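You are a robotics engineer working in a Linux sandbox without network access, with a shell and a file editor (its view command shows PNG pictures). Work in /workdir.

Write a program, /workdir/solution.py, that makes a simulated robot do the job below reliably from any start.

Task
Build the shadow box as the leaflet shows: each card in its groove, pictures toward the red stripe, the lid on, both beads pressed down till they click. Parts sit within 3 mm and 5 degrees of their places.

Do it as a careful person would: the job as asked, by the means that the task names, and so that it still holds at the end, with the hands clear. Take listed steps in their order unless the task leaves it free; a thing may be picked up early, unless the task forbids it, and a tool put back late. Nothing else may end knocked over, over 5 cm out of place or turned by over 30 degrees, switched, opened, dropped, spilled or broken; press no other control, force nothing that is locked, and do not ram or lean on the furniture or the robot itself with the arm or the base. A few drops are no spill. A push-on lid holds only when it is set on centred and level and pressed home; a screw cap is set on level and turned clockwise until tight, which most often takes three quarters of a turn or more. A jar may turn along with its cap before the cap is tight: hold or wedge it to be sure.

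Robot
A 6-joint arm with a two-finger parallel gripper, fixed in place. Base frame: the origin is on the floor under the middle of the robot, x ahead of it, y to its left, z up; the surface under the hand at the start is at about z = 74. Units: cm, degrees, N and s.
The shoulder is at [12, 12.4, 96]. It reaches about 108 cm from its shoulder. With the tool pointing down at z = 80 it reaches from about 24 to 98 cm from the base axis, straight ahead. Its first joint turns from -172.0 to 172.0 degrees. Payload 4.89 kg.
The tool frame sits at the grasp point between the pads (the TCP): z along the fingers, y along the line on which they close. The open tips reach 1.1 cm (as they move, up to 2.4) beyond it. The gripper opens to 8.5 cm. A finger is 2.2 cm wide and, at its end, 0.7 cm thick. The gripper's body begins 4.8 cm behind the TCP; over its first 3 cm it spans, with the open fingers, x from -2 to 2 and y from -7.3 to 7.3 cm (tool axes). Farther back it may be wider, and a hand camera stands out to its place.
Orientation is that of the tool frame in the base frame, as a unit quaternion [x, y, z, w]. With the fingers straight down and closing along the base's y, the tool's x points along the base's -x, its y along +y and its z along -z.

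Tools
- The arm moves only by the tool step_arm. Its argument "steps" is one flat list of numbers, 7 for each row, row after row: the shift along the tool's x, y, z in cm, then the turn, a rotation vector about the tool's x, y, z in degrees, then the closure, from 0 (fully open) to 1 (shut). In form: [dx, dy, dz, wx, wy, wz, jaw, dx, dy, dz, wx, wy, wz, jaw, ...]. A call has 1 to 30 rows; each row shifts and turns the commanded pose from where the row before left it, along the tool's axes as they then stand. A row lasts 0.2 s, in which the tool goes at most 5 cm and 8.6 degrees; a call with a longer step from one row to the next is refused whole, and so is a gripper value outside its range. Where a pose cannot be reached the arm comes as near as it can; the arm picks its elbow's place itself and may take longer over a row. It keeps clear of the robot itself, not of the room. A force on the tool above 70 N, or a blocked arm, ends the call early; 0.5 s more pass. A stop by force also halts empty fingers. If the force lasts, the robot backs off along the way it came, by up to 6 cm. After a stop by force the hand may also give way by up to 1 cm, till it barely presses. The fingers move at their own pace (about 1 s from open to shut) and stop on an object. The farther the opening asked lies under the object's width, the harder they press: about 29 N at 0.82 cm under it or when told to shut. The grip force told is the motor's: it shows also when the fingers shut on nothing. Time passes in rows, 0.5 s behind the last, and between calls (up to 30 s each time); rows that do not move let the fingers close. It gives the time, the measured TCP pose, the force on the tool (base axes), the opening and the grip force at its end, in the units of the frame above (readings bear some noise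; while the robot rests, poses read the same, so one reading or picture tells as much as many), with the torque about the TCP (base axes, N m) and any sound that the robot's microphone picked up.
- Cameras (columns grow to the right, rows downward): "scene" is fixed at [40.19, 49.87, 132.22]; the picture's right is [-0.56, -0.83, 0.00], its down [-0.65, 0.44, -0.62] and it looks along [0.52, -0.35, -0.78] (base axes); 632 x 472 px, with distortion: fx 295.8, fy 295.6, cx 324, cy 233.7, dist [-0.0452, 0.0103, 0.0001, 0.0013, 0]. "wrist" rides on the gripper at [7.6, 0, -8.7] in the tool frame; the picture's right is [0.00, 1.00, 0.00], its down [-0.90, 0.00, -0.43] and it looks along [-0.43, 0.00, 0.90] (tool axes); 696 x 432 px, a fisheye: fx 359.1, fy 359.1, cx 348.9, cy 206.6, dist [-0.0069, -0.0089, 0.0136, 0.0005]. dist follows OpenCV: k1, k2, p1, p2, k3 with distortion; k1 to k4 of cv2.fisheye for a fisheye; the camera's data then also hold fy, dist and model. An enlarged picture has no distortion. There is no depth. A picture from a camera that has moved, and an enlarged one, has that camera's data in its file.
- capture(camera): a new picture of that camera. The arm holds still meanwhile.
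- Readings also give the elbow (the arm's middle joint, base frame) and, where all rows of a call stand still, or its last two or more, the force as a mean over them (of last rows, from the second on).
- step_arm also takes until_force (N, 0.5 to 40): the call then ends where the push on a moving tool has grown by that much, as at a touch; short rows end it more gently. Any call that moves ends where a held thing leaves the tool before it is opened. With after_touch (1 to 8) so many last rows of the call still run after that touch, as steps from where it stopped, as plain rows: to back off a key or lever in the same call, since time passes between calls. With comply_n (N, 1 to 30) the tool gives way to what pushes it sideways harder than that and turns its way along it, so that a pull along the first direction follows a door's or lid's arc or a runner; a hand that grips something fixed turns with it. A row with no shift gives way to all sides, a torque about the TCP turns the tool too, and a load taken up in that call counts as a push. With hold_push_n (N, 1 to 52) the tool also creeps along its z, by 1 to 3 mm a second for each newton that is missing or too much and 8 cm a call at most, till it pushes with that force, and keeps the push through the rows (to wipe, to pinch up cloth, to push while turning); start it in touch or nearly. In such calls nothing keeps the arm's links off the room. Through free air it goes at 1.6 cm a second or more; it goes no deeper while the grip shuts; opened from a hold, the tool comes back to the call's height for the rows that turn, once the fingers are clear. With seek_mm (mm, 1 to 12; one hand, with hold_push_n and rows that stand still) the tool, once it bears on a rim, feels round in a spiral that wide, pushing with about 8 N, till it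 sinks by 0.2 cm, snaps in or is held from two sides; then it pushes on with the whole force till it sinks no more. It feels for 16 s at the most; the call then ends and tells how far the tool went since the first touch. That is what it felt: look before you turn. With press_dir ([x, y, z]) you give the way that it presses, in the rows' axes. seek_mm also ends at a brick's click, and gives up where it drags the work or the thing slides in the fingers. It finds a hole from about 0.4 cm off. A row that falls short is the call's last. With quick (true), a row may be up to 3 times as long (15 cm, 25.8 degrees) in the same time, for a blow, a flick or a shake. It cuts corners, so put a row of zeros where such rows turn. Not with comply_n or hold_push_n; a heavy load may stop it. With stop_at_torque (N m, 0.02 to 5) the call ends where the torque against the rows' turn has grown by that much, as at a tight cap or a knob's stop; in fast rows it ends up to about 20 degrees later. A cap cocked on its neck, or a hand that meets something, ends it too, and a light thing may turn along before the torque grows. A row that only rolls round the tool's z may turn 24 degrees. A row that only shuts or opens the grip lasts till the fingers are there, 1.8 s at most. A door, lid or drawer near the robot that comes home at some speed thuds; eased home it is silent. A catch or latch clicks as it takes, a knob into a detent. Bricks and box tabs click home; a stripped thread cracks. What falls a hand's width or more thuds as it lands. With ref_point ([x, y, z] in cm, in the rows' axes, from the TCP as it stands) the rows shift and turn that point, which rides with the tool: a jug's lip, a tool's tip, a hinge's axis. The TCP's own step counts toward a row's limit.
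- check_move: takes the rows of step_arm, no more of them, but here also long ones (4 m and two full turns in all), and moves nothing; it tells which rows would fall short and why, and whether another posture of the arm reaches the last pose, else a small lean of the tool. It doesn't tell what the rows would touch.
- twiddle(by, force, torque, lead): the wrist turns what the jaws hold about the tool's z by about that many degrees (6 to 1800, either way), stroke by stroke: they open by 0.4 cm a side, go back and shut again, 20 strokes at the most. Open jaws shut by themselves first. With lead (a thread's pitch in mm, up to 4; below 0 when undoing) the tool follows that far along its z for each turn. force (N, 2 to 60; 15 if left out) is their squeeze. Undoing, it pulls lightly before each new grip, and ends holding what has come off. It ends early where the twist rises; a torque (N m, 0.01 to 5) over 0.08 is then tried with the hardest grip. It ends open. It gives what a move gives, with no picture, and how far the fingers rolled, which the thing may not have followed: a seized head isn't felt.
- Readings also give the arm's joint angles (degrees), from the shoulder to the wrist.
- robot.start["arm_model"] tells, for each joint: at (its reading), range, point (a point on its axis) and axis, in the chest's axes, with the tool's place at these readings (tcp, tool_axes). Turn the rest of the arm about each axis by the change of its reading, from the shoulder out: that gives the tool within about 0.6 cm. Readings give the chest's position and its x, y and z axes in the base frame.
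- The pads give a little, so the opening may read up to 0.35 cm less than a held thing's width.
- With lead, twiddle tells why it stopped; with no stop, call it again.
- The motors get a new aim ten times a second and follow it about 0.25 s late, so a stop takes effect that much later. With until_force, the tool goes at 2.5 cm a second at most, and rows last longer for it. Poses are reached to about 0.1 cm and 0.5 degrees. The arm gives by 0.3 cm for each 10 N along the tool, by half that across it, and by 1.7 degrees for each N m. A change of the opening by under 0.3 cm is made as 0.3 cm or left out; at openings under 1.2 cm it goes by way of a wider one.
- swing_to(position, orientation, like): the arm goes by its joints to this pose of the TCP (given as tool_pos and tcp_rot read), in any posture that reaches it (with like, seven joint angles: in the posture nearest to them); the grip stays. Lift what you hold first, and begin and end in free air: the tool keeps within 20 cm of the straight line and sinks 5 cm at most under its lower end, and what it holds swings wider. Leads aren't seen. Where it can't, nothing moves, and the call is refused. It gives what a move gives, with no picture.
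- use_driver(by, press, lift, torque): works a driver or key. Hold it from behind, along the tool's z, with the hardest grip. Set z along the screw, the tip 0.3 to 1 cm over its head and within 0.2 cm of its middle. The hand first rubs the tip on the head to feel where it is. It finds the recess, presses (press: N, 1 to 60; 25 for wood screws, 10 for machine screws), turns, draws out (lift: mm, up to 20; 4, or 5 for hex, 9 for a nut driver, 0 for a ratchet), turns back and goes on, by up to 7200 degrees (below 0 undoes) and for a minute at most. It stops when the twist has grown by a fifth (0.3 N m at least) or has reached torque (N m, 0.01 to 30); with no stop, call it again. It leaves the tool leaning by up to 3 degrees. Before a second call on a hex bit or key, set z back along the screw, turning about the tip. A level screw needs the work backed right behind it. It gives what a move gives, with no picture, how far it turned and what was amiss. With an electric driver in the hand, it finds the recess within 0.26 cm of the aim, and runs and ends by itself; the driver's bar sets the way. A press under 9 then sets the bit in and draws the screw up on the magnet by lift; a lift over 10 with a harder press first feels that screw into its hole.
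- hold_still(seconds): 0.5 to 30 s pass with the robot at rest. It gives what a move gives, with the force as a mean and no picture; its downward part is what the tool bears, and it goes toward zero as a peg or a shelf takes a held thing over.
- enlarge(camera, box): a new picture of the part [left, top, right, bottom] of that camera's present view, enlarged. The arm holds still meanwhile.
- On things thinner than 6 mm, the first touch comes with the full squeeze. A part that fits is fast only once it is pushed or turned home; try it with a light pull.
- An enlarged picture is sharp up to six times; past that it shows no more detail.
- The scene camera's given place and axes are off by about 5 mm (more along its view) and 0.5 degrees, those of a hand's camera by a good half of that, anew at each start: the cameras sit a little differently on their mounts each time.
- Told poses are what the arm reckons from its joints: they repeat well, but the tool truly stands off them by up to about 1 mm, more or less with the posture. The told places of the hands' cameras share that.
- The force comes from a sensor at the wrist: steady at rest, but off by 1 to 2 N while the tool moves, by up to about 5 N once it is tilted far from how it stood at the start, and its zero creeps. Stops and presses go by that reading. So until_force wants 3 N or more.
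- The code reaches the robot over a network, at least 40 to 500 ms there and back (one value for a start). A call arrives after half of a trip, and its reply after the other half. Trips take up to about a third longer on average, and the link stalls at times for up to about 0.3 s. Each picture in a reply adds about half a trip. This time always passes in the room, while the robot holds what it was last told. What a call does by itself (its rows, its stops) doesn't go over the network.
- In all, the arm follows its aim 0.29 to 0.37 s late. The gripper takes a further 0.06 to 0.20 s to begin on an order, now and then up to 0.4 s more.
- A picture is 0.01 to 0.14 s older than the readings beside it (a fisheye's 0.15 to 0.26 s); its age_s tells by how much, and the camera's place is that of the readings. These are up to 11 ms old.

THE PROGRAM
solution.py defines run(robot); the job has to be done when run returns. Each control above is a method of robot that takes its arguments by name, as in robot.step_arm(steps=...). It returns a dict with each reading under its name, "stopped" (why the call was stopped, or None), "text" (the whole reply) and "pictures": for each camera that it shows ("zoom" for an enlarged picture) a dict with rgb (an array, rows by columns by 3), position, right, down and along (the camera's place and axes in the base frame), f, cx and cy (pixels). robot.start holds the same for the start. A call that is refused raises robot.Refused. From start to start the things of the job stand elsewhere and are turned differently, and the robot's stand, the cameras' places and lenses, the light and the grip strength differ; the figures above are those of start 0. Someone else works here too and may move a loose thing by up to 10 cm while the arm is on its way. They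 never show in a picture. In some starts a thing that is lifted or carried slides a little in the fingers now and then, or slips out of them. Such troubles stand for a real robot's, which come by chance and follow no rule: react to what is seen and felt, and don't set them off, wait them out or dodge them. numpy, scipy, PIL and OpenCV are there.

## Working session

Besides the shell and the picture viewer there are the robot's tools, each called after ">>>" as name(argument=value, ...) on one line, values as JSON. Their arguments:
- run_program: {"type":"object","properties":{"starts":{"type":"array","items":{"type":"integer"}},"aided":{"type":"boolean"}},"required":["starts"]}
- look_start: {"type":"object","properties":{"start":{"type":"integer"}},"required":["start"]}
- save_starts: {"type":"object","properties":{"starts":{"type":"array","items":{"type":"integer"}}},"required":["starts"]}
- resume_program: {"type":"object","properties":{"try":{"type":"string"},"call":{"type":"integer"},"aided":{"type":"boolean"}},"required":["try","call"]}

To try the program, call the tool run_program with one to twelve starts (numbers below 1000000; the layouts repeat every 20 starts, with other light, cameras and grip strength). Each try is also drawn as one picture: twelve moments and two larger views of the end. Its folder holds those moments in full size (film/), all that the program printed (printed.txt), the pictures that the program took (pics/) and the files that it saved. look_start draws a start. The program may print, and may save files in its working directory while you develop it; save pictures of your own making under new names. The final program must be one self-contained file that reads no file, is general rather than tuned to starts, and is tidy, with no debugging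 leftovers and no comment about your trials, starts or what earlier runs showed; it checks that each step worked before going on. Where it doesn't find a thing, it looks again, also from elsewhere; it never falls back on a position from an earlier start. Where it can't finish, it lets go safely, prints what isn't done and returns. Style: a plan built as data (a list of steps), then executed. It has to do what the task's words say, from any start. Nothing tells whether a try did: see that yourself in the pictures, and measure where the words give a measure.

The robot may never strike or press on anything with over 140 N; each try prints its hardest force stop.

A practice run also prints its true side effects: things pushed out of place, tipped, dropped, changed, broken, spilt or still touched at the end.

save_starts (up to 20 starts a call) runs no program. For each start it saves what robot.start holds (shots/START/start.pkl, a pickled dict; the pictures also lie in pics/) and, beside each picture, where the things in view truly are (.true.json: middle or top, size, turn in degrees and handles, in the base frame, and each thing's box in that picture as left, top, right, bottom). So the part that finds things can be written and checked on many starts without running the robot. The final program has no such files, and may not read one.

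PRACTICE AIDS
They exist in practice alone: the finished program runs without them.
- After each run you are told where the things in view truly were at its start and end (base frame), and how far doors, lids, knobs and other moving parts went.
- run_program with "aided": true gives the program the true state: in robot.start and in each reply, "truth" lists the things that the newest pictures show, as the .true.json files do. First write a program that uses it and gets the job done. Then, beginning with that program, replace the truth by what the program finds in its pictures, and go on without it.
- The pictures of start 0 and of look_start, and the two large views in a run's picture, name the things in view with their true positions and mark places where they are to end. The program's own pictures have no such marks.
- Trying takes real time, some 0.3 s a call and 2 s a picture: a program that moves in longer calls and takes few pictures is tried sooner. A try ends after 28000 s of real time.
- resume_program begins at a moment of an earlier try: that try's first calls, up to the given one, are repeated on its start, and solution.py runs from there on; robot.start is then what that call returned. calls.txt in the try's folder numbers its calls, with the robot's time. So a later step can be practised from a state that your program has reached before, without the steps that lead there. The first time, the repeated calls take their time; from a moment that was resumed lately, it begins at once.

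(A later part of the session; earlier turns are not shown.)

```bash
cd /workdir && wc -l src/*.py dev/*.py && cat src/00_head.py src/10_geometry.py src/20_models.py
```

```text
    82 src/00_head.py
   150 src/10_geometry.py
   121 src/20_models.py
   386 src/30_vision.py
   160 src/50_arm.py
   275 src/55_bench.py
   289 src/60_job.py
    63 dev/base.py
    93 dev/dbg.py
    24 dev/dropstat.py
    25 dev/e1.py
    21 dev/e2.py
    17 dev/e3.py
    25 dev/e4.py
    42 dev/e5.py
     5 dev/ed.py
    22 dev/exp1.py
    26 dev/fit2.py
    20 dev/fitcase.py
    82 dev/geofit.py
     1 dev/nocards.py
    31 dev/replay.py
  1463 dev/sol.py
    12 dev/t_bead.py
    27 dev/t_bead2.py
    14 dev/t_bh.py
    29 dev/t_blk.py
    14 dev/t_board.py
    24 dev/t_cal.py
    18 dev/t_drop.py
    15 dev/t_held.py
    14 dev/t_leaf.py
     8 dev/t_lid.py
    34 dev/t_prof.py
    24 dev/t_rect.py
    18 dev/t_side.py
    21 dev/t_tint.py
    16 dev/t_tmp.py
    20 dev/tools.py
  3731 total
"""Builds the shadow box: six cards into their grooves, the lid on, both beads pressed home.

Lengths are in cm, angles in degrees, poses are 4 x 4 matrices. The kit's frame has its origin on the
board under the middle of the case, x away from the red stripe, y to the left and z up. A card's frame
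has its origin in the card's middle, x toward its top edge and z out of its picture.
"""
from collections import namedtuple
from copy import copy
from functools import cached_property, lru_cache
from itertools import permutations, product

import cv2
import numpy as np
from numpy.linalg import inv, norm
from scipy.optimize import least_squares
from scipy.spatial.transform import Rotation

# The leaflet's steps. Grooves count from the back; pegs are left (1) and right (-1).
PLAN = [
    ("insert_card", "yellow sunset card", 0),
    ("insert_card", "purple hill card", 1),
    ("insert_card", "red town card", 2),
    ("insert_card", "green tree card", 3),
    ("insert_card", "blue river card", 4),
    ("insert_card", "cream arch card", 5),
    ("put_lid_on", "lid"),
    ("press_bead_on", "first bead", 1),
    ("press_bead_on", "second bead", -1),
]
ATTEMPTS = 8

# ---------------------------------------------------------------- the kit's and the hand's measures

TABLE_Z = 74.0
BOARD_THICKNESS = 1.05
BOARD = (-9.5, 15.5, -42.0, 42.0)
WORK_LIMIT_BACK, WORK_LIMIT_RIGHT = 43.0, -64.0
CASE_HALF = (6.2, 8.1)
CASE_FLOOR, CASE_TOP = 1.6, 11.8
GROOVE_PITCH = 1.9
PEG_Y, PEG_TOP = 7.3, 13.4
STANDS = [(11.5, 29.0), (11.5, -18.0), (2.5, 21.0), (2.5, -18.0), (-6.5, 18.0), (-6.5, -18.0)]
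STAND_HEIGHT = 2.4
CARD_HALF, CARD_THICKNESS = (5.0, 6.4), 0.2
LID_THICKNESS, KNOB_RADIUS, KNOB_TOP = 0.6, 1.1, 3.1
LEAFLET_HALF, LEAFLET_DEPTH, LEAFLET_HEIGHT = 21.0, 19.3, 26.5
BEAD_RADIUS = 1.0
BEAD_PROFILE = [(-1.0, 0.8), (-0.71, 0.985), (0.19, 0.995), (0.75, 0.81), (1.02, 0.4), (1.05, 0.02)]

# Looks: the logarithms of red and of blue over green, less those of the board's wood, and how speckled a thing is.
LID_LOOK, BACK_LOOK, BEAD_REDNESS = (0.15, 0.0, 0.04), (-0.045, 0.1, 0.01), 0.57
CARD_LOOKS = {"yellow sunset card": (0.07, -0.6, 0.08), "purple hill card": (0.17, 0.6, 0.04),
              "red town card": (0.76, 0.11, 0.06), "green tree card": (-0.42, -0.32, 0.16),
              "blue river card": (-0.42, 0.56, 0.04), "cream arch card": (-0.02, 0.06, 0.16)}

# What tells the cards apart: the lines of their windows or prints, as (to the left, above the foot).
WINDOW = [(5.45, 5.4), (5.45, 8.8), (-5.45, 8.8), (-5.45, 5.4)]
CARD_LINES = {
    "yellow sunset card": [[(2.0, 7.7), (1.7, 8.45), (-0.3, 8.45), (-0.6, 7.85), (2.0, 7.7)],
                           [(4.4, 6.95), (4.1, 7.6), (2.1, 7.7), (1.75, 7.0), (4.4, 6.95)],
                           [(5.0, 2.85), (-5.0, 3.1)], [(5.0, 2.1), (-5.0, 2.35)]],
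    "purple hill card": [WINDOW, [(5.45, 4.7), (2.75, 6.6), (1.3, 5.4), (0, 4.8), (-1.45, 5.5), (-2.75, 5.0),
                                  (-4.1, 5.8), (-5.45, 5.25)]],
    "red town card": [WINDOW] + [[(5.45 - 1.36 * i, z), (4.77 - 1.36 * i, z + 0.6), (4.09 - 1.36 * i, z)]
                                 for i, z in enumerate((3.65, 4.15, 3.35, 4.65, 3.55, 3.95, 3.15, 3.8))],
    "green tree card": [WINDOW, [(5.0, 2.35), (4.07, 6.0), (3.15, 2.4), (-3.15, 2.4), (-4.07, 5.2), (-5.0, 2.35)]],
    "blue river card": [WINDOW, [(5.2, 1.5), (1.3, 1.5)], [(0.95, 2.1), (0, 3.8), (-0.95, 2.1)],
                        [(-1.3, 1.5), (-5.2, 1.5)]],
    "cream arch card": [[(5.45 * np.cos(a), 6.2 + 2.6 * np.sin(a)) for a in np.linspace(0, np.pi, 13)],
                        [(5.2, 0.8), (-5.2, 0.8)]],
}

SHOULDER_OFFSET = 12.7
FULL_OPENING = 8.5
TIP = 2.4
CAMERA_PLACE, CAMERA_PITCH = (7.62, 0.0, -8.68), 25.44


class Trouble(Exception):
    """A step didn't work; it may be tried again."""


# ---------------------------------------------------------------- poses and shapes

def shift(x=0.0, y=0.0, z=0.0):
    T = np.eye(4)
    T[:3, 3] = x, y, z
    return T


def nudge(v):
    """The pose of a shift v[:3] and a rotation vector v[3:6] in degrees."""
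    T = shift(*v[:3])
    T[:3, :3] = cv2.Rodrigues(np.radians(np.asarray(v[3:6], float)))[0]
    return T


def nudges(vs):
    poses = np.tile(np.eye(4), (len(vs), 1, 1))
    poses[:, :3, 3], poses[:, :3, :3] = vs[:, :3], Rotation.from_rotvec(vs[:, 3:], degrees=True).as_matrix()
    return poses


def spin(axis, degrees):
    return nudge(degrees * np.eye(6)[3 + "xyz".index(axis)])


def step_between(A, B):
    """The six numbers v with A @ nudge(v) == B."""
    D = inv(A) @ B
    return np.r_[D[:3, 3], Rotation.from_matrix(D[:3, :3]).as_rotvec(degrees=True)]


def carry(T, points):
    return np.asarray(points, float) @ T[:3, :3].T + T[:3, 3]


def carry_all(poses, points):
    return points @ poses[:, :3, :3].transpose(0, 2, 1) + poses[:, None, :3, 3]


def unit(v):
    return v / (norm(v, axis=-1, keepdims=True) + 1e-12)


def framed(axes, position):
    """The pose with these three axes, made exactly square."""
    u, _, vt = np.linalg.svd(np.transpose(axes))
    T = shift(*position)
    T[:3, :3] = u @ vt
    return T


def pointing_down(heading, lean=0.0):
    """Fingers down and the camera's side toward `heading`; the hand leans to that side by `lean`."""
    return spin("z", heading) @ spin("x", 180) @ spin("y", -lean)


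def heading_of(T):
    return np.degrees(np.arctan2(T[1, 0], T[0, 0]))


def tilt_of(T):
    return np.degrees(np.arccos(np.clip(T[2, 2], -1, 1)))


def near(A, B, distance, angle):
    v = step_between(A, B)
    return norm(v[:3]) < distance and norm(v[3:]) < angle


def prism(outline, axis, low, high):
    """Edges and bounding planes (normal, offset) of a convex outline drawn out along an axis."""
    n = len(outline)
    corners = np.zeros((2, n, 3))
    corners[:, :, [i for i in range(3) if i != axis]] = outline
    corners[:, :, axis] = [[min(low, high)], [max(low, high)]]
    following = np.roll(corners, -1, axis=1)
    edges = np.concatenate([np.stack(corners, 1), np.stack([corners, following], 2).reshape(-1, 2, 3)])
    along = np.eye(3)[axis]
    normals = unit(np.cross(along, following[0] - corners[0]))
    normals *= np.sign(normals[0] @ (corners[0, 0] - corners[0].mean(0)))
    normals = np.vstack([normals, along, -along])
    return edges, np.c_[normals, (corners.reshape(-1, 3) @ normals.T).max(0)]


def block(x0, x1, y0, y1, z0, z1):
    return prism([(x0, y0), (x1, y0), (x1, y1), (x0, y1)], 2, z0, z1)


def ring(x, y, z, radius, n=16):
    a = np.linspace(0, 2 * np.pi, n + 1)
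    points = np.c_[np.cos(a), np.sin(a), 0 * a] * radius / np.cos(np.pi / n) + (x, y, z)
    return np.stack([points[:-1], points[1:]], 1)


def moved_solids(T, solids):
    return [np.c_[s[:, :3] @ T[:3, :3].T, s[:, 3] + s[:, :3] @ T[:3, :3].T @ T[:3, 3]] for s in solids]


def distance_to(solids, points):
    """A lower bound of each point's distance from the nearest solid; below zero inside."""
    return np.min([(points @ s[:, :3].T - s[:, 3]).max(-1) for s in solids], axis=0)


def first_hit(eye, rays, solids):
    """How many times its length each ray from the eye runs till it enters a solid."""
    nearest = np.full(len(rays), np.inf)
    for s in solids:
        rate = rays @ s[:, :3].T
        rate[np.abs(rate) < 1e-9] = 1e-9
        t = (s[:, 3] - 0.012 - s[:, :3] @ eye) / rate
        enters, leaves = np.where(rate < 0, t, 0).max(1), np.where(rate > 0, t, np.inf).min(1)
        nearest = np.where(enters < leaves, np.minimum(nearest, enters), nearest)
    return nearest


class Shape:
    """Points along a thing's edges, and the convex solids that it is made of."""

    def __init__(self, edges, solids, spacing):
        points, tangents = [], []
        for a, b in np.concatenate(edges):
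            n = max(1, int(norm(b - a) / spacing))
            points.append(a + np.outer((np.arange(n) + 0.5) / n, b - a))
            tangents.append(np.tile(unit(b - a), (n, 1)))
        self.points, self.tangents, self.solids = np.vstack(points), np.vstack(tangents), solids

    @classmethod
    def of(cls, parts, spacing):
        return cls([p[0] for p in parts], [p[1] for p in parts], spacing)

    def joined(self, other, pose):
        both = copy(self)
        both.points = np.vstack([self.points, carry(pose, other.points)])
        both.tangents = np.vstack([self.tangents, other.tangents @ pose[:3, :3].T])
        both.solids = self.solids + moved_solids(pose, other.solids)
        return both

    def outline(self, view, pose):
        return self


class RoundShape(Shape):
    """A convex thing without edges: what a view shows of it is its outline."""

    def outline(self, view, pose):
        uv = view.pixels(carry(pose, self.points)).astype(np.float32)
        hull = self.points[cv2.convexHull(uv, returnPoints=False)[:, 0]]
        return Shape([np.stack([hull, np.roll(hull, -1, axis=0)], 1)], [], 0.1)


def case_shape():
    (wide, long), floor, top = CASE_HALF, CASE_FLOOR, CASE_TOP
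    parts = [block(-wide, wide, -long, long, 0, floor)]
    for side in (1, -1):
        wall = [(6.48, floor), (long, floor), (long, top - 0.24), (long - 0.15, top), (6.63, top), (6.48, top - 0.24)]
        parts.append(prism([(side * y, z) for y, z in wall], 0, -wide, wide))
        for i in range(-3, 4):
            a, b = np.clip(i * GROOVE_PITCH + np.array([-0.8, 0.8]), -6.15, 6.15)
            rib = [(a, floor), (b, floor), (b, top - 0.38), (b - 0.25, top), (a + 0.25, top), (a, top - 0.38)]
            parts.append(prism(rib, 1, side * 5.88, side * 6.48))
    return Shape.of(parts, 0.35)


def board_shape():
    """The board with the jaws of its stands."""
    top = STAND_HEIGHT
    jaw = np.array([(0.12, 0), (0.93, 0), (0.93, top - 0.14), (0.83, top), (0.22, top), (0.12, top - 0.14)])
    jaws = [prism(jaw * (a, 1) + (x, 0), 1, y + b * 5.2, y + b * 6.4) for (x, y), a, b in product(STANDS, (1, -1), (1, -1))]
    return Shape.of([block(*BOARD, -BOARD_THICKNESS, 0)] + jaws, 0.6)


def card_block():
    high, wide = CARD_HALF
    return block(-high, high, -wide, wide, -CARD_THICKNESS / 2, CARD_THICKNESS / 2)


def card_lines(lines):
    edges = [[(up - CARD_HALF[0], left, face * CARD_THICKNESS / 2) for left, up in pair]
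             for line in lines for pair in zip(line, line[1:]) for face in (1, -1)]
    return Shape([np.array(edges)], [card_block()[1]], 0.25)


def lid_shape():
    """Its origin is the middle of the underside."""
    (wide, long), top = CASE_HALF, LID_THICKNESS
    edges = [block(-wide, wide, -long, long, 0, top)[0]]
    solids = [block(-wide, wide, -1.3, 1.3, 0, top)[1],
              prism(ring(0, 0, 0, KNOB_RADIUS, 8)[:, 0, :2], 2, 0, KNOB_TOP)[1]]
    for side in (1, -1):
        edges += [block(-5, 5, side * 1.3, side * 5.6, 0, top)[0], ring(0, side * PEG_Y, top, 0.405)]
        solids += [block(side * 5, side * wide, -long, long, 0, top)[1],
                   block(-wide, wide, side * 5.6, side * long, 0, top)[1]]
    return Shape(edges, solids, 0.25)


def bead_shape():
    """Its origin is its middle; the hole is at the bottom."""
    octagon = ring(0, 0, 0, BEAD_RADIUS - 0.05, 8)[:, 0, :2]
    return RoundShape([ring(0, 0, z, radius, 32) for z, radius in BEAD_PROFILE], [prism(octagon, 2, -1, 1)[1]], 1)


def leaflet_shape():
    """Its origin is the middle of the printed face's lower edge."""
    side = [(0, 0), (LEAFLET_DEPTH, 0), (LEAFLET_DEPTH / 2, LEAFLET_HEIGHT)]
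    return Shape.of([prism(side, 1, -LEAFLET_HALF, LEAFLET_HALF)], 0.7)


def ground_solids():
    return [block(-200, 200, -200, 200, -50, -BOARD_THICKNESS)[1], block(*BOARD, -2, 0)[1]]


def fitting_solids():
    """The stands in the rough, and the bounds of the place of work."""
    parts = [block(WORK_LIMIT_BACK, 200, -200, 200, 0, 200), block(-20, 200, -200, WORK_LIMIT_RIGHT, 0, 200)]
    for (x, y), s in product(STANDS, (1, -1)):
        parts.append(block(x - 0.93, x + 0.93, y + s * 5.2, y + s * 6.4, 0, STAND_HEIGHT))
    return [solid for _, solid in parts]


def rough_case_shape():
    wide, long = CASE_HALF
    parts = [block(-wide, wide, -long, long, 0, CASE_FLOOR)]
    for s in (1, -1):
        parts += [block(-wide, wide, s * 5.88, s * long, 0, CASE_TOP),
                  block(-0.35, 0.35, s * PEG_Y - 0.35, s * PEG_Y + 0.35, 0, PEG_TOP)]
    return Shape.of(parts, 1)


def tip_reach(opening):
    return TIP - 1.3 * (opening / FULL_OPENING) ** 3


def finger_solids(opening):
    """What the fingers hide from the hand's camera, in the tool's frame."""
    half, tip = opening / 2, tip_reach(opening)
    solids = [block(-4, 2.4, -4, 4, -9, -4.3)[1]]
    for side in (1, -1):
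        solids += [block(-1.2, 1.2, side * (half - 0.1), side * (half + 1.5), tip - 4.2, tip + 0.1)[1],
                   block(-2.1, 2.1, side * (half - 1.2), side * (half + 3.4), -8, tip - 3.7)[1]]
    return solids


@lru_cache
def hand_balls(opening):
    """Balls (x, y, z, radius) that fill the hand, in the tool's frame."""
    half, tip, share = opening / 2, tip_reach(opening), opening / FULL_OPENING
    knuckles = np.linspace((half + 1.3, tip - 3.6), (half + 2.55, tip - 5.05), 3).tolist()
    knuckles += np.linspace(knuckles[-1], (5.55 + 0.7 * share, -6.35 - 2.4 * share), 4).tolist()
    finger = [*product((-1.1, 1.1), (half, half + 0.6), [tip], [0]),
              *product(np.linspace(-0.8, 0.8, 4), [half + 0.3], tip - np.arange(0.3, 3.7, 0.5), [0.3]),
              *product((-0.6, 0.6), [half + 0.9], tip - np.arange(1.4, 3.7, 0.7), [0.5]),
              *[(x, y, z, 0.9) for x in (-1, 1) for y, z in knuckles]]
    body = [*product((-0.7, 0.7), np.linspace(-3.6, 3.6, 5), (-6.1, -8), [1.4]),
            *product([0], [0], np.arange(-9.5, -27, -2), [4.4]),
            *product((5, 6.8, 8.6, 10.4), (-1.2, 1.2), (-8.4, -10.4, -12.4), [1.5]),
            *product([-4.5], (-1, 1), (-8, -10.5), [1.8])]
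    return np.vstack([finger, np.array(finger) * (1, -1, 1, 1), body])


CASE, LID, BEAD, LEAFLET = case_shape(), lid_shape(), bead_shape(), leaflet_shape()
CARD, ROUGH_CASE = Shape.of([card_block()], 0.25), rough_case_shape()
CLOSED_CASE = CASE.joined(LID, shift(z=CASE_TOP))
CARD_MARKS = {name: card_lines(lines) for name, lines in CARD_LINES.items()}
BARE_BOARD, BOARD_WITH_STANDS = Shape.of([block(*BOARD, -BOARD_THICKNESS, 0)], 0.8), board_shape()
GROUND, FITTINGS = ground_solids(), fitting_solids()
MOUNT = shift(*CAMERA_PLACE) @ spin("y", -CAMERA_PITCH) @ spin("z", 90)
UPRIGHT = shift(z=CARD_HALF[0]) @ spin("y", -90)
BEAD_RESTS = [np.eye(4), spin("y", 180)] + [spin("z", a) @ spin("y", b) for a in range(0, 360, 30) for b in (90, 148)]
FLIPS = [np.eye(4), spin("x", 180), spin("y", 180), spin("z", 180)]
```

```bash
cd /workdir && cat src/30_vision.py
```

```text
# ---------------------------------------------------------------- pictures

class View:
    """A picture and its camera. `lens` corrects what is told: shift, turn and focal length in percent."""

    def __init__(self, picture, opening=None, lens=np.zeros(7), cast=np.zeros(3, np.float32)):
        self.picture, self.lens = picture, lens
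        self.told = framed([picture[k] for k in ("right", "down", "along")], picture["position"])
        self.fingers = [] if opening is None else finger_solids(opening)
        self.log = cv2.GaussianBlur(np.log(picture["rgb"].astype(np.float32) + 20), (0, 0), 0.8) - cast
        self.size = np.array(self.log.shape[1::-1])

    @property
    def pose(self):
        return self.told @ nudge(self.lens)

    @property
    def eye(self):
        return self.pose[:3, 3]

    @property
    def tool(self):
        return self.told @ inv(MOUNT)

    def scale(self, point):
        """Pixels to a cm at this point."""
        return self.picture["f"] / norm(point - self.eye, axis=-1)

    def pixels(self, points, lens=None):
        """Where points of the base frame show in the picture."""
        lens, p = self.lens if lens is None else lens, self.picture
        x, y, z = np.moveaxis(carry(inv(self.told @ nudge(lens)), points), -1, 0)
        z = np.maximum(z, 1e-3)
        a, b, d = x / z, y / z, p.get("dist")
        r2 = a * a + b * b + 1e-12
        if d is not None and p["model"] == "fisheye":
            t = np.arctan(np.sqrt(r2))
            k = t * np.polyval([*d[3::-1], 1], t * t) / np.sqrt(r2)
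            a, b = a * k, b * k
        elif d is not None:
            k = np.polyval([d[4], d[1], d[0], 1], np.minimum(r2, 3))
            a, b = (a * k + 2 * d[2] * a * b + d[3] * (r2 + 2 * a * a),
                    b * k + 2 * d[3] * a * b + d[2] * (r2 + 2 * b * b))
        gain = 1 + lens[6] / 100
        return np.stack([p["cx"] + gain * p["f"] * a, p["cy"] + gain * p.get("fy", p["f"]) * b], -1)

    def rays(self, uv):
        """The directions in which places of an enlarged picture lie."""
        p = self.picture
        flat = (np.asarray(uv) - (p["cx"], p["cy"])) / (p["f"] * (1 + self.lens[6] / 100))
        return unit(np.insert(flat, 2, 1, axis=-1)) @ self.pose[:3, :3].T

    def sees(self, points, solids=()):
        """Which points lie in the picture, behind neither the fingers nor the solids."""
        uv = self.pixels(points)
        seen = np.all((uv > 3) & (uv < self.size - 4), axis=1)
        cover = moved_solids(self.tool, self.fingers) + list(solids)
        seen[seen] = first_hit(self.eye, points[seen] - self.eye, cover) > 1
        return seen

    def sample(self, uv):
        """The logarithm of the colour at a two-dimensional array of pixel places."""
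        return cv2.remap(self.log, uv.astype(np.float32), None, cv2.INTER_LINEAR, borderMode=cv2.BORDER_REPLICATE)

    @cached_property
    def grain(self):
        """For each pixel the doubled angle of the edge there, as a vector that is near 1 long at a clear edge."""
        gx, gy = (cv2.Sobel(self.log, cv2.CV_32F, i, 1 - i, scale=1 / 8) for i in (1, 0))
        xx, yy, xy = (gx * gx).sum(2), (gy * gy).sum(2), (gx * gy).sum(2)
        return np.dstack([yy - xx, -2 * xy]) / (xx + yy + 0.03 ** 2)[..., None]

    def agreement(self, a, b, blur):
        """How well edges of the picture run from points a toward points b close by, within `blur` cm."""
        uv = self.pixels(a)
        x, y = np.moveaxis(unit(self.pixels(b) - uv), -1, 0)
        grain = cv2.GaussianBlur(self.grain, (0, 0), blur * np.median(self.scale(a[:, 0])))
        column, row = np.moveaxis(np.clip(np.round(uv), -1, self.size).astype(int), -1, 0)
        grain = np.pad(grain, ((0, 1), (0, 1), (0, 0)))[row, column]
        return grain[..., 0] * (x * x - y * y) + grain[..., 1] * 2 * x * y

    def edges_near(self, points, tangents, radius):
        """For each point of an edge: the picture's edge beside it, its normal, and whether there is one."""
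        uv = self.pixels(points)
        along = self.pixels(points + 0.01 * tangents) - uv
        end_on = norm(along, axis=1) < 0.002 * self.scale(points)
        along = unit(along)
        normal = along[:, ::-1] * (-1, 1)
        offsets = np.arange(-radius - 1, radius + 1.01, 0.5)
        line = uv[:, None] + offsets[:, None] * normal[:, None]
        profile = np.mean([self.sample(line + t * along[:, None]) for t in (-3, -1.5, 0, 1.5, 3)], axis=0)
        slope = norm(profile[:, 2:] - profile[:, :-2], axis=2)
        before, here, after = slope[:, :-2], slope[:, 1:-1], slope[:, 2:]
        peaks, offsets = np.where((here > before) & (here >= after), here, 0), offsets[2:-2]
        weight = np.minimum(peaks, 0.15) * np.exp(-(offsets / radius) ** 2)
        best = np.arange(len(uv)), weight.argmax(1)
        fine = 0.25 * (before[best] - after[best]) / np.minimum(before[best] - 2 * here[best] + after[best], -1e-6)
        return uv + (offsets[best[1]] + fine)[:, None] * normal, normal, (peaks[best] > 0.035) & ~end_on


def solve(residuals, x, spread, steps):
    """Gauss-Newton steps that let outliers count little; x is drawn to zero by its `spread`."""
    for _ in range(steps):
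        r = residuals(x)
        J = np.stack([(residuals(x + d) - r) / 1e-3 for d in 1e-3 * np.eye(len(x))], 1)
        weight, pull = 0.1 / (1 + r * r), 1 / np.square(spread)
        x = x - np.linalg.solve(J.T @ (J * weight[:, None]) + np.diag(pull), J.T @ (r * weight) + pull * x)
    return x


def fit_edges(views, shape, pose_of, x, spread, radii, cover=(), lens_of=lambda x, i: None):
    """Lays a shape on the edges of pictures. Its pose, and the lens of view i, are functions of x.

    Returns x and the support: the share of the shape's visible points that have an edge right at them.
    """
    def gaps(x):
        return np.concatenate([((views[i].pixels(carry(pose_of(x), points), lens_of(x, i)) - uv) * normal).sum(1)
                               for i, points, uv, normal in matches])

    for radius in radii:
        T, matches, visible = pose_of(x), [], 0.0
        for i, view in enumerate(views):
            view.lens = view.lens if lens_of(x, i) is None else lens_of(x, i)
            edges = shape.outline(view, T)
            seen = view.sees(carry(T, edges.points), moved_solids(T, edges.solids) + list(cover))
            visible += seen.sum() + 0.03 * len(seen)
            if seen.any():
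                points, tangents = edges.points[seen], edges.tangents[seen] @ T[:3, :3].T
                uv, normal, found = view.edges_near(carry(T, points), tangents, radius)
                matches.append((i, points[found], uv[found], normal[found]))
        if sum(len(points) for _, points, _, _ in matches) < 6:
            return x, 0.0
        x = solve(lambda x: gaps(x) * 4 / radius, x, spread, 3)
    return x, np.sum(np.abs(gaps(x)) < 1.2) / visible


def fit_pose(views, shape, guess, spread, radii, cover=()):
    """The pose of a shape near a guess, and its support."""
    x, support = fit_edges(views, shape, lambda x: guess @ nudge(x), np.zeros(6), spread, radii, cover)
    return guess @ nudge(x), support


def scores(view, points, tangents, poses, blur):
    """For each pose of these edge points, how well the view bears it out."""
    return view.agreement(carry_all(poses, points), carry_all(poses, points + 0.01 * tangents), blur).mean(1)


def search_pose(views, shape, guess, spread, blur, cover=(), tries=2000):
    """Tries many poses round a guess, then ever closer round the best, and fits the winner."""
    random, best = np.random.default_rng(0), guess[None]
    for scale in 0.6 ** np.arange(5 + int(max(spread[:3]))):
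        poses = np.repeat(best, tries // len(best), axis=0) @ nudges(random.normal(size=(tries, 6)) * spread * scale)
        score = np.zeros(tries)
        for view in views:
            edges = shape.outline(view, best[0])
            seen = view.sees(carry(best[0], edges.points), moved_solids(best[0], edges.solids) + list(cover))
            i = random.permutation(np.flatnonzero(seen))[:150]
            score += len(i) and len(i) * scores(view, edges.points[i], edges.tangents[i], poses, blur * scale)
        best = poses[np.argsort(-score)[:40]]
    return fit_pose(views, shape, best[0], spread, (5, 3, 2), cover)


def calibrate(views, case, cover):
    """The correction of the hand's camera and the case's pose on which views of it agree, and the support."""
    def case_of(x):
        return case @ nudge([*x[7:10], 0, 0, x[10]])

    def gaps(x):
        return np.concatenate([view.pixels(carry(case_of(x), points), x[:7]) - uv for view, uv in places]).ravel() / 10

    points, spread = CASE.points[::10], [0.3] * 6 + [0.6] + [1] * 4
    singly = [search_pose([view], CASE, case, [0.5, 0.5, 0.4, 0.3, 0.3, 0.7], 0.3, cover) for view in views]
    places = [(view, view.pixels(carry(pose, points))) for view, (pose, _) in zip(views, singly)]
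    x, support = fit_edges(views, CASE, case_of, solve(gaps, np.zeros(11), spread, 6), spread, (5, 3, 2), cover,
                           lens_of=lambda x, i: x[:7])
    return x[:7], case_of(x), support


def match_flat(view, area, reach, cell, headings, feature, patches):
    """Searches the plane of the pose `area`, within `reach` (x, y) of it, for a pattern of rectangles.

    A patch is (x0, x1, y0, y1, weight); the weighted means of the feature are summed. Returns pose and score.
    """
    margin = np.abs(np.array(patches)[:, :4]).max() + cell
    half = int((np.hypot(*reach) + margin) / cell)
    n, pad = 2 * half + 1, int(margin / cell)
    grid = np.dstack([*np.meshgrid(*[np.arange(-half, half + 1) * cell] * 2, indexing="ij"), np.zeros((n, n))])
    points = carry(area, grid)
    seen = view.sees(points.reshape(-1, 3)).reshape(n, n)
    if not seen.any():
        return area, 0.0
    values = feature(view.sample(view.pixels(points)))
    values = np.where(seen, values - np.median(values[seen]), 0).astype(np.float32)
    inner, best = grid[pad:n - pad, pad:n - pad], (area, -np.inf)
    for heading in headings:
        sums = cv2.integral(cv2.warpAffine(values, cv2.getRotationMatrix2D((half, half), -heading, 1), (n, n)))
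        score = 0
        for *bounds, weight in patches:
            i0, i1, j0, j1 = np.round(np.array(bounds) / cell + 0.5).astype(int) + pad
            window = [[sums[i:i + n - 2 * pad, j:j + n - 2 * pad] for j in (j0, j1)] for i in (i0, i1)]
            score += weight * (window[1][1] - window[1][0] - window[0][1] + window[0][0]) / ((i1 - i0) * (j1 - j0))
        score[np.any(np.abs(carry(spin("z", heading), inner)[..., :2]) > reach, axis=2)] = -np.inf
        at = np.unravel_index(score.argmax(), score.shape)
        if score[at] > best[1]:
            best = area @ spin("z", heading) @ shift(*inner[at]), score[at]
    return best


def redness(log):
    return log[..., 0] - log[..., 1]


def find_board(view):
    """The rough pose of the light board on the table, its back away from the robot, and the support."""
    x0, x1, y0, y1 = BOARD
    wide = (x1 - x0) / 2
    patches = [(-wide, wide, y0, y1, 1), (-wide - 3, -wide, y0, y1, -0.35), (wide, wide + 3, y0, y1, -0.35),
               (-wide, wide, y0 - 3, y0, -0.15), (-wide, wide, y1, y1 + 3, -0.15)]

    def wood(log):
        return np.minimum(redness(log), np.percentile(redness(view.log), 80)) + 0.15 * log[..., 1].clip(4.5, 5.3)

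    area = shift(45, 0, TABLE_Z + BOARD_THICKNESS)
    pose, _ = match_flat(view, area, (50, 85), 1.0, np.arange(-90, 90, 2), wood, patches)
    if pose[:2, 0] @ pose[:2, 3] < 0:
        pose = pose @ spin("z", 180)
    return fit_pose([view], BARE_BOARD, pose @ shift(wide - x1), [3, 3, 0.01, 0.01, 0.01, 3], (8, 5, 3, 2))


def find_leaflet(view, kit):
    """The pose of the white leaflet behind the board, and the support."""
    w = LEAFLET_HALF
    patches = [(0, 3, -w, w, 1), (-2, 0, -w, w, -0.5), (0, 3, -w - 5, -w - 1, -0.25), (0, 3, w + 1, w + 5, -0.25)]
    area = kit @ shift(BOARD[1] + 9, 0, -BOARD_THICKNESS)
    pose, _ = match_flat(view, area, (8, 20), 0.5, np.arange(-20, 21, 2), lambda log: log[..., 0], patches)
    return search_pose([view], LEAFLET, pose, [0.5, 1, 0.01, 0.01, 0.01, 1.5], 0.5)


def tinted(view, uv, looks):
    """Which pixel places have the tint of one of the looks."""
    log = view.sample(uv)
    tints = (log - log[..., 1:2])[..., ::2]
    return np.any([norm(tints - look[:2], axis=-1) < 0.04 + 0.3 * norm(look) for look in looks], axis=0)


def straight_edges(view, looks):
    """The rays to both ends of the long straight edges in an enlarged picture that have these looks on a side."""
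    layers = [np.clip((view.log[..., c] - 3) * 97, 0, 255).astype(np.uint8) for c in (0, 2)]
    found = [cv2.createLineSegmentDetector().detect(layer)[0] for layer in layers]
    ends = np.vstack([np.zeros((1, 1, 4))] + [f for f in found if f is not None]).reshape(-1, 2, 2)
    along, aside = np.linspace(ends[:, 0], ends[:, 1], 9, axis=1), unit(np.diff(ends, axis=1))[..., ::-1] * (-4, 4)
    rays = view.rays(ends[np.any([tinted(view, along + s * aside, looks).mean(1) > 0.5 for s in (1, -1)], axis=0)])
    return rays[norm(rays[:, 0] - rays[:, 1], axis=1) > 0.05]


def edges_in_space(views, looks, known):
    """The end points of such edges on which the views agree, and which lie on none of the known solids."""
    found = [np.zeros((0, 2, 3))]
    for (first, a), (second, b) in permutations([(view, straight_edges(view, looks)) for view in views], 2):
        planes = unit(np.cross(b[:, 0], b[:, 1]))
        ranges = (planes @ (second.eye - first.eye)) / (a @ planes.T + 1e-9)
        ends = (first.eye + ranges[..., None] * a[:, :, None]).transpose(0, 2, 1, 3)
        toward = unit(ends.mean(2) - second.eye)
        fits = np.all((ends[..., 2] > TABLE_Z - 0.3) & (ends[..., 2] < TABLE_Z + 26), axis=2)
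        fits &= norm(toward - unit(b.sum(1)), axis=2) < 0.5 * norm(b[:, 0] - b[:, 1], axis=1)
        found.append(ends[fits & (norm(ends[:, :, 0] - ends[:, :, 1], axis=2) < 18)])
    ends = np.vstack(found)
    points = np.linspace(ends[:, 0], ends[:, 1], 9, axis=1)
    free = np.median(distance_to(known, points), axis=1) > 0.2
    ends, points = ends[free], points[free]
    if not len(ends):
        return ends
    agreed = sum(view.agreement(points[:, :-1], points[:, 1:], 0.1).mean(1) for view in views) / len(views)
    return ends[np.argsort(-agreed * norm(ends[:, 0] - ends[:, 1], axis=1) ** 0.3)[:200]]


def find_plate(views, shape, half, looks, ground, known):
    """A flat thing of this half size and these looks, in any pose clear of the known solids, and the support."""
    def likeness(pose):
        return max(look_score(views, pose @ shift(z=face), half, sides, known) for sides in {looks, looks[::-1]})

    poses, face = [], shape.points[:, 2].max()
    for ends, (along, across) in product(edges_in_space(views, looks, known), (half, half[::-1])):
        for a, b in (ends, ends[::-1]):
            x = unit(b - a)
            y = unit(np.cross((0.01, 0.02, 1), x))
            rolls = nudges(np.outer(np.arange(0, 360, 6), (0, 0, 0, 1, 0, 0)))
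            middle = shift(along, across) @ spin("z", 0 if along == half[0] else 90)
            poses.append(framed([x, y, np.cross(x, y)], a) @ rolls @ middle)
    if not poses:
        return None, 0.0
    poses = np.vstack(poses)
    poses[poses[:, 2, 2] < 0] @= spin("x", 180)
    rim = Shape.of([block(-half[0], half[0], -half[1], half[1], 0, 1e-3)], 1.5)
    poses = poses[distance_to(ground, carry_all(poses, rim.points[:4])).min(1) > -0.6]
    score = sum(scores(view, rim.points[4:], rim.tangents[4:], poses, 0.25) for view in views)
    poses, score = poses[np.argsort(-score)[:8000]], -np.sort(-score)[:8000]
    border = carry_all(poses, rim.points[4:] * 0.92)
    score += sum(tinted(view, view.pixels(border), looks).mean(1) for view in views)
    poses = poses[np.argsort(-score)[:1500]]
    gaps = distance_to(known, carry_all(poses, rim.points))
    poses, fits = poses[(gaps.min(1) > -0.7) & (np.median(gaps, axis=1) > 0.15)], [(None, 0.0)]
    for _ in range(60):
        if not len(poses) or len(fits) > 6 or fits[-1][1] > 0.75:
            break
        guess = poses[0] @ shift(z=-face)
        parallel = np.abs(np.sum(poses[:, :3, :3] * guess[:3, :3], axis=1)).min(1) > 0.99
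        poses = poses[~parallel | (norm((poses - poses[0])[:, :3, 3], axis=1) > 0.9)]
        if likeness(guess) > 0.25:
            pose, support = search_pose(views, shape, guess, [0.3, 0.3, 0.3, 2, 2, 2], 0.25, ground + known)
            fits.append((pose, support * min(likeness(pose) / 0.5, 1)))
    return max(fits, key=lambda fit: fit[1])


def mark_score(views, name, pose, cover):
    """How well the lines of this card's window or print show at the pose."""
    marks, total = CARD_MARKS[name], [0.0] * 10
    for view in views:
        points = carry(pose, marks.points)
        seen = view.sees(points, moved_solids(pose, marks.solids) + cover)
        if seen.any() and abs(unit(view.eye - pose[:3, 3]) @ pose[:3, 2]) > 0.3:
            ahead = carry(pose, marks.points + 0.01 * marks.tangents)
            total += view.agreement(points[seen, None], ahead[seen, None], 0.08).ravel().tolist()
    return np.mean(total)


def look_score(views, pose, half, looks, cover):
    """The share of a flat thing's border that has the looks of its face and back; less where little of it shows."""
    x, y = np.subtract(half, 0.45)
    border, alike, total = carry(pose, Shape.of([block(-x, x, -y, y, 0, 1e-3)], 0.6).points), 0.0, 0.4
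    for view in views:
        seen, facing = view.sees(border, cover), unit(view.eye - pose[:3, 3]) @ pose[:3, 2]
        if abs(facing) > 0.25 and seen.sum() > 20:
            log, look = view.sample(view.pixels(border)[None])[0][seen], looks[int(facing < 0)]
            tints = (log - log[:, 1:2])[:, ::2]
            shown = np.insert(tints, 2, 2 * np.median(norm(np.diff(tints, axis=0), axis=1)), axis=1)
            alike += abs(facing) * np.sum(norm(shown - look, axis=1) < 0.05 + 0.3 * norm(look)) / len(border)
            total += abs(facing) * seen.mean()
    return alike / total


def spot_beads(view, solids):
    """The rough places of round red things of a bead's size that rest on the solids."""
    red, places = (redness(view.log) > BEAD_REDNESS).astype(np.uint8), []
    for outline in cv2.findContours(red, cv2.RETR_EXTERNAL, cv2.CHAIN_APPROX_NONE)[0]:
        middle, radius = cv2.minEnclosingCircle(outline)
        if len(outline) > 25 and cv2.contourArea(cv2.convexHull(outline)) > 1.8 * radius ** 2:
            ray = view.rays([middle])
            place = view.eye + ray[0] * (min(first_hit(view.eye, ray, solids)[0], 200) - BEAD_RADIUS / abs(ray[0, 2]))
            if 0.75 < radius / view.scale(place) / BEAD_RADIUS < 1.7:
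                places.append(place)
    return places


def crossing(eyes, points):
    """Where the lines of sight from the eyes through the points come closest together."""
    rays = unit(np.subtract(points, eyes))
    across = np.eye(3) - rays[:, :, None] * rays[:, None]
    return np.linalg.solve(across.sum(0), np.einsum("nij,nj->i", across, eyes))


def hole_vote(view, pose):
    """Above zero where a dark hole shows just as this pose of the bead has it, below where it fails to."""
    if unit(pose[:3, 3] - view.eye) @ pose[:3, 2] < 0.3:
        return 0.0
    rings = np.array([ring(0, 0, BEAD_PROFILE[0][0], radius)[:, 0] for radius in (0.2, 0.6)])
    inside, around = view.sample(view.pixels(carry(pose, rings)))[..., 0]
    return np.clip(around - inside, 0, 0.4).mean() - 0.12


def sight_bead(view, guess, known):
    """The pose of a bead near a guess, and the support. Of its place, the `known` axes give its distance."""
    pose, support = search_pose([view], BEAD, guess, [0.2, 0.2, 0.3, 0.01, 0.01, 0.01], 0.1)
    ray, gap = pose[:3, 3] - view.eye, (guess - pose)[:3, 3]
    return shift(*ray * (ray[known] @ gap[known]) / (ray[known] @ ray[known])) @ pose, support


def fit_bead(views, place):
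    """The pose of a bead near a place, in whichever way it rests, and the support."""
    lens, spread, fits = views[0].lens, [0.3, 0.3, 0.3, 15, 15, 1] + [0.06] * 2 * len(views), []
    for guess in (shift(*place) @ rest for rest in BEAD_RESTS):
        x, support = fit_edges(views, BEAD, lambda x: guess @ nudge(x), np.zeros(len(spread)), spread, (14, 9, 6, 4, 3),
                               lens_of=lambda x, i: lens + np.pad(x[6 + 2 * i:8 + 2 * i], (0, 5)))
        fits.append((guess @ nudge(x), support, sum(hole_vote(view, guess @ nudge(x)) for view in views)))
    return max(fits, key=lambda fit: fit[1] + 0.5 * fit[2])[:2]
```

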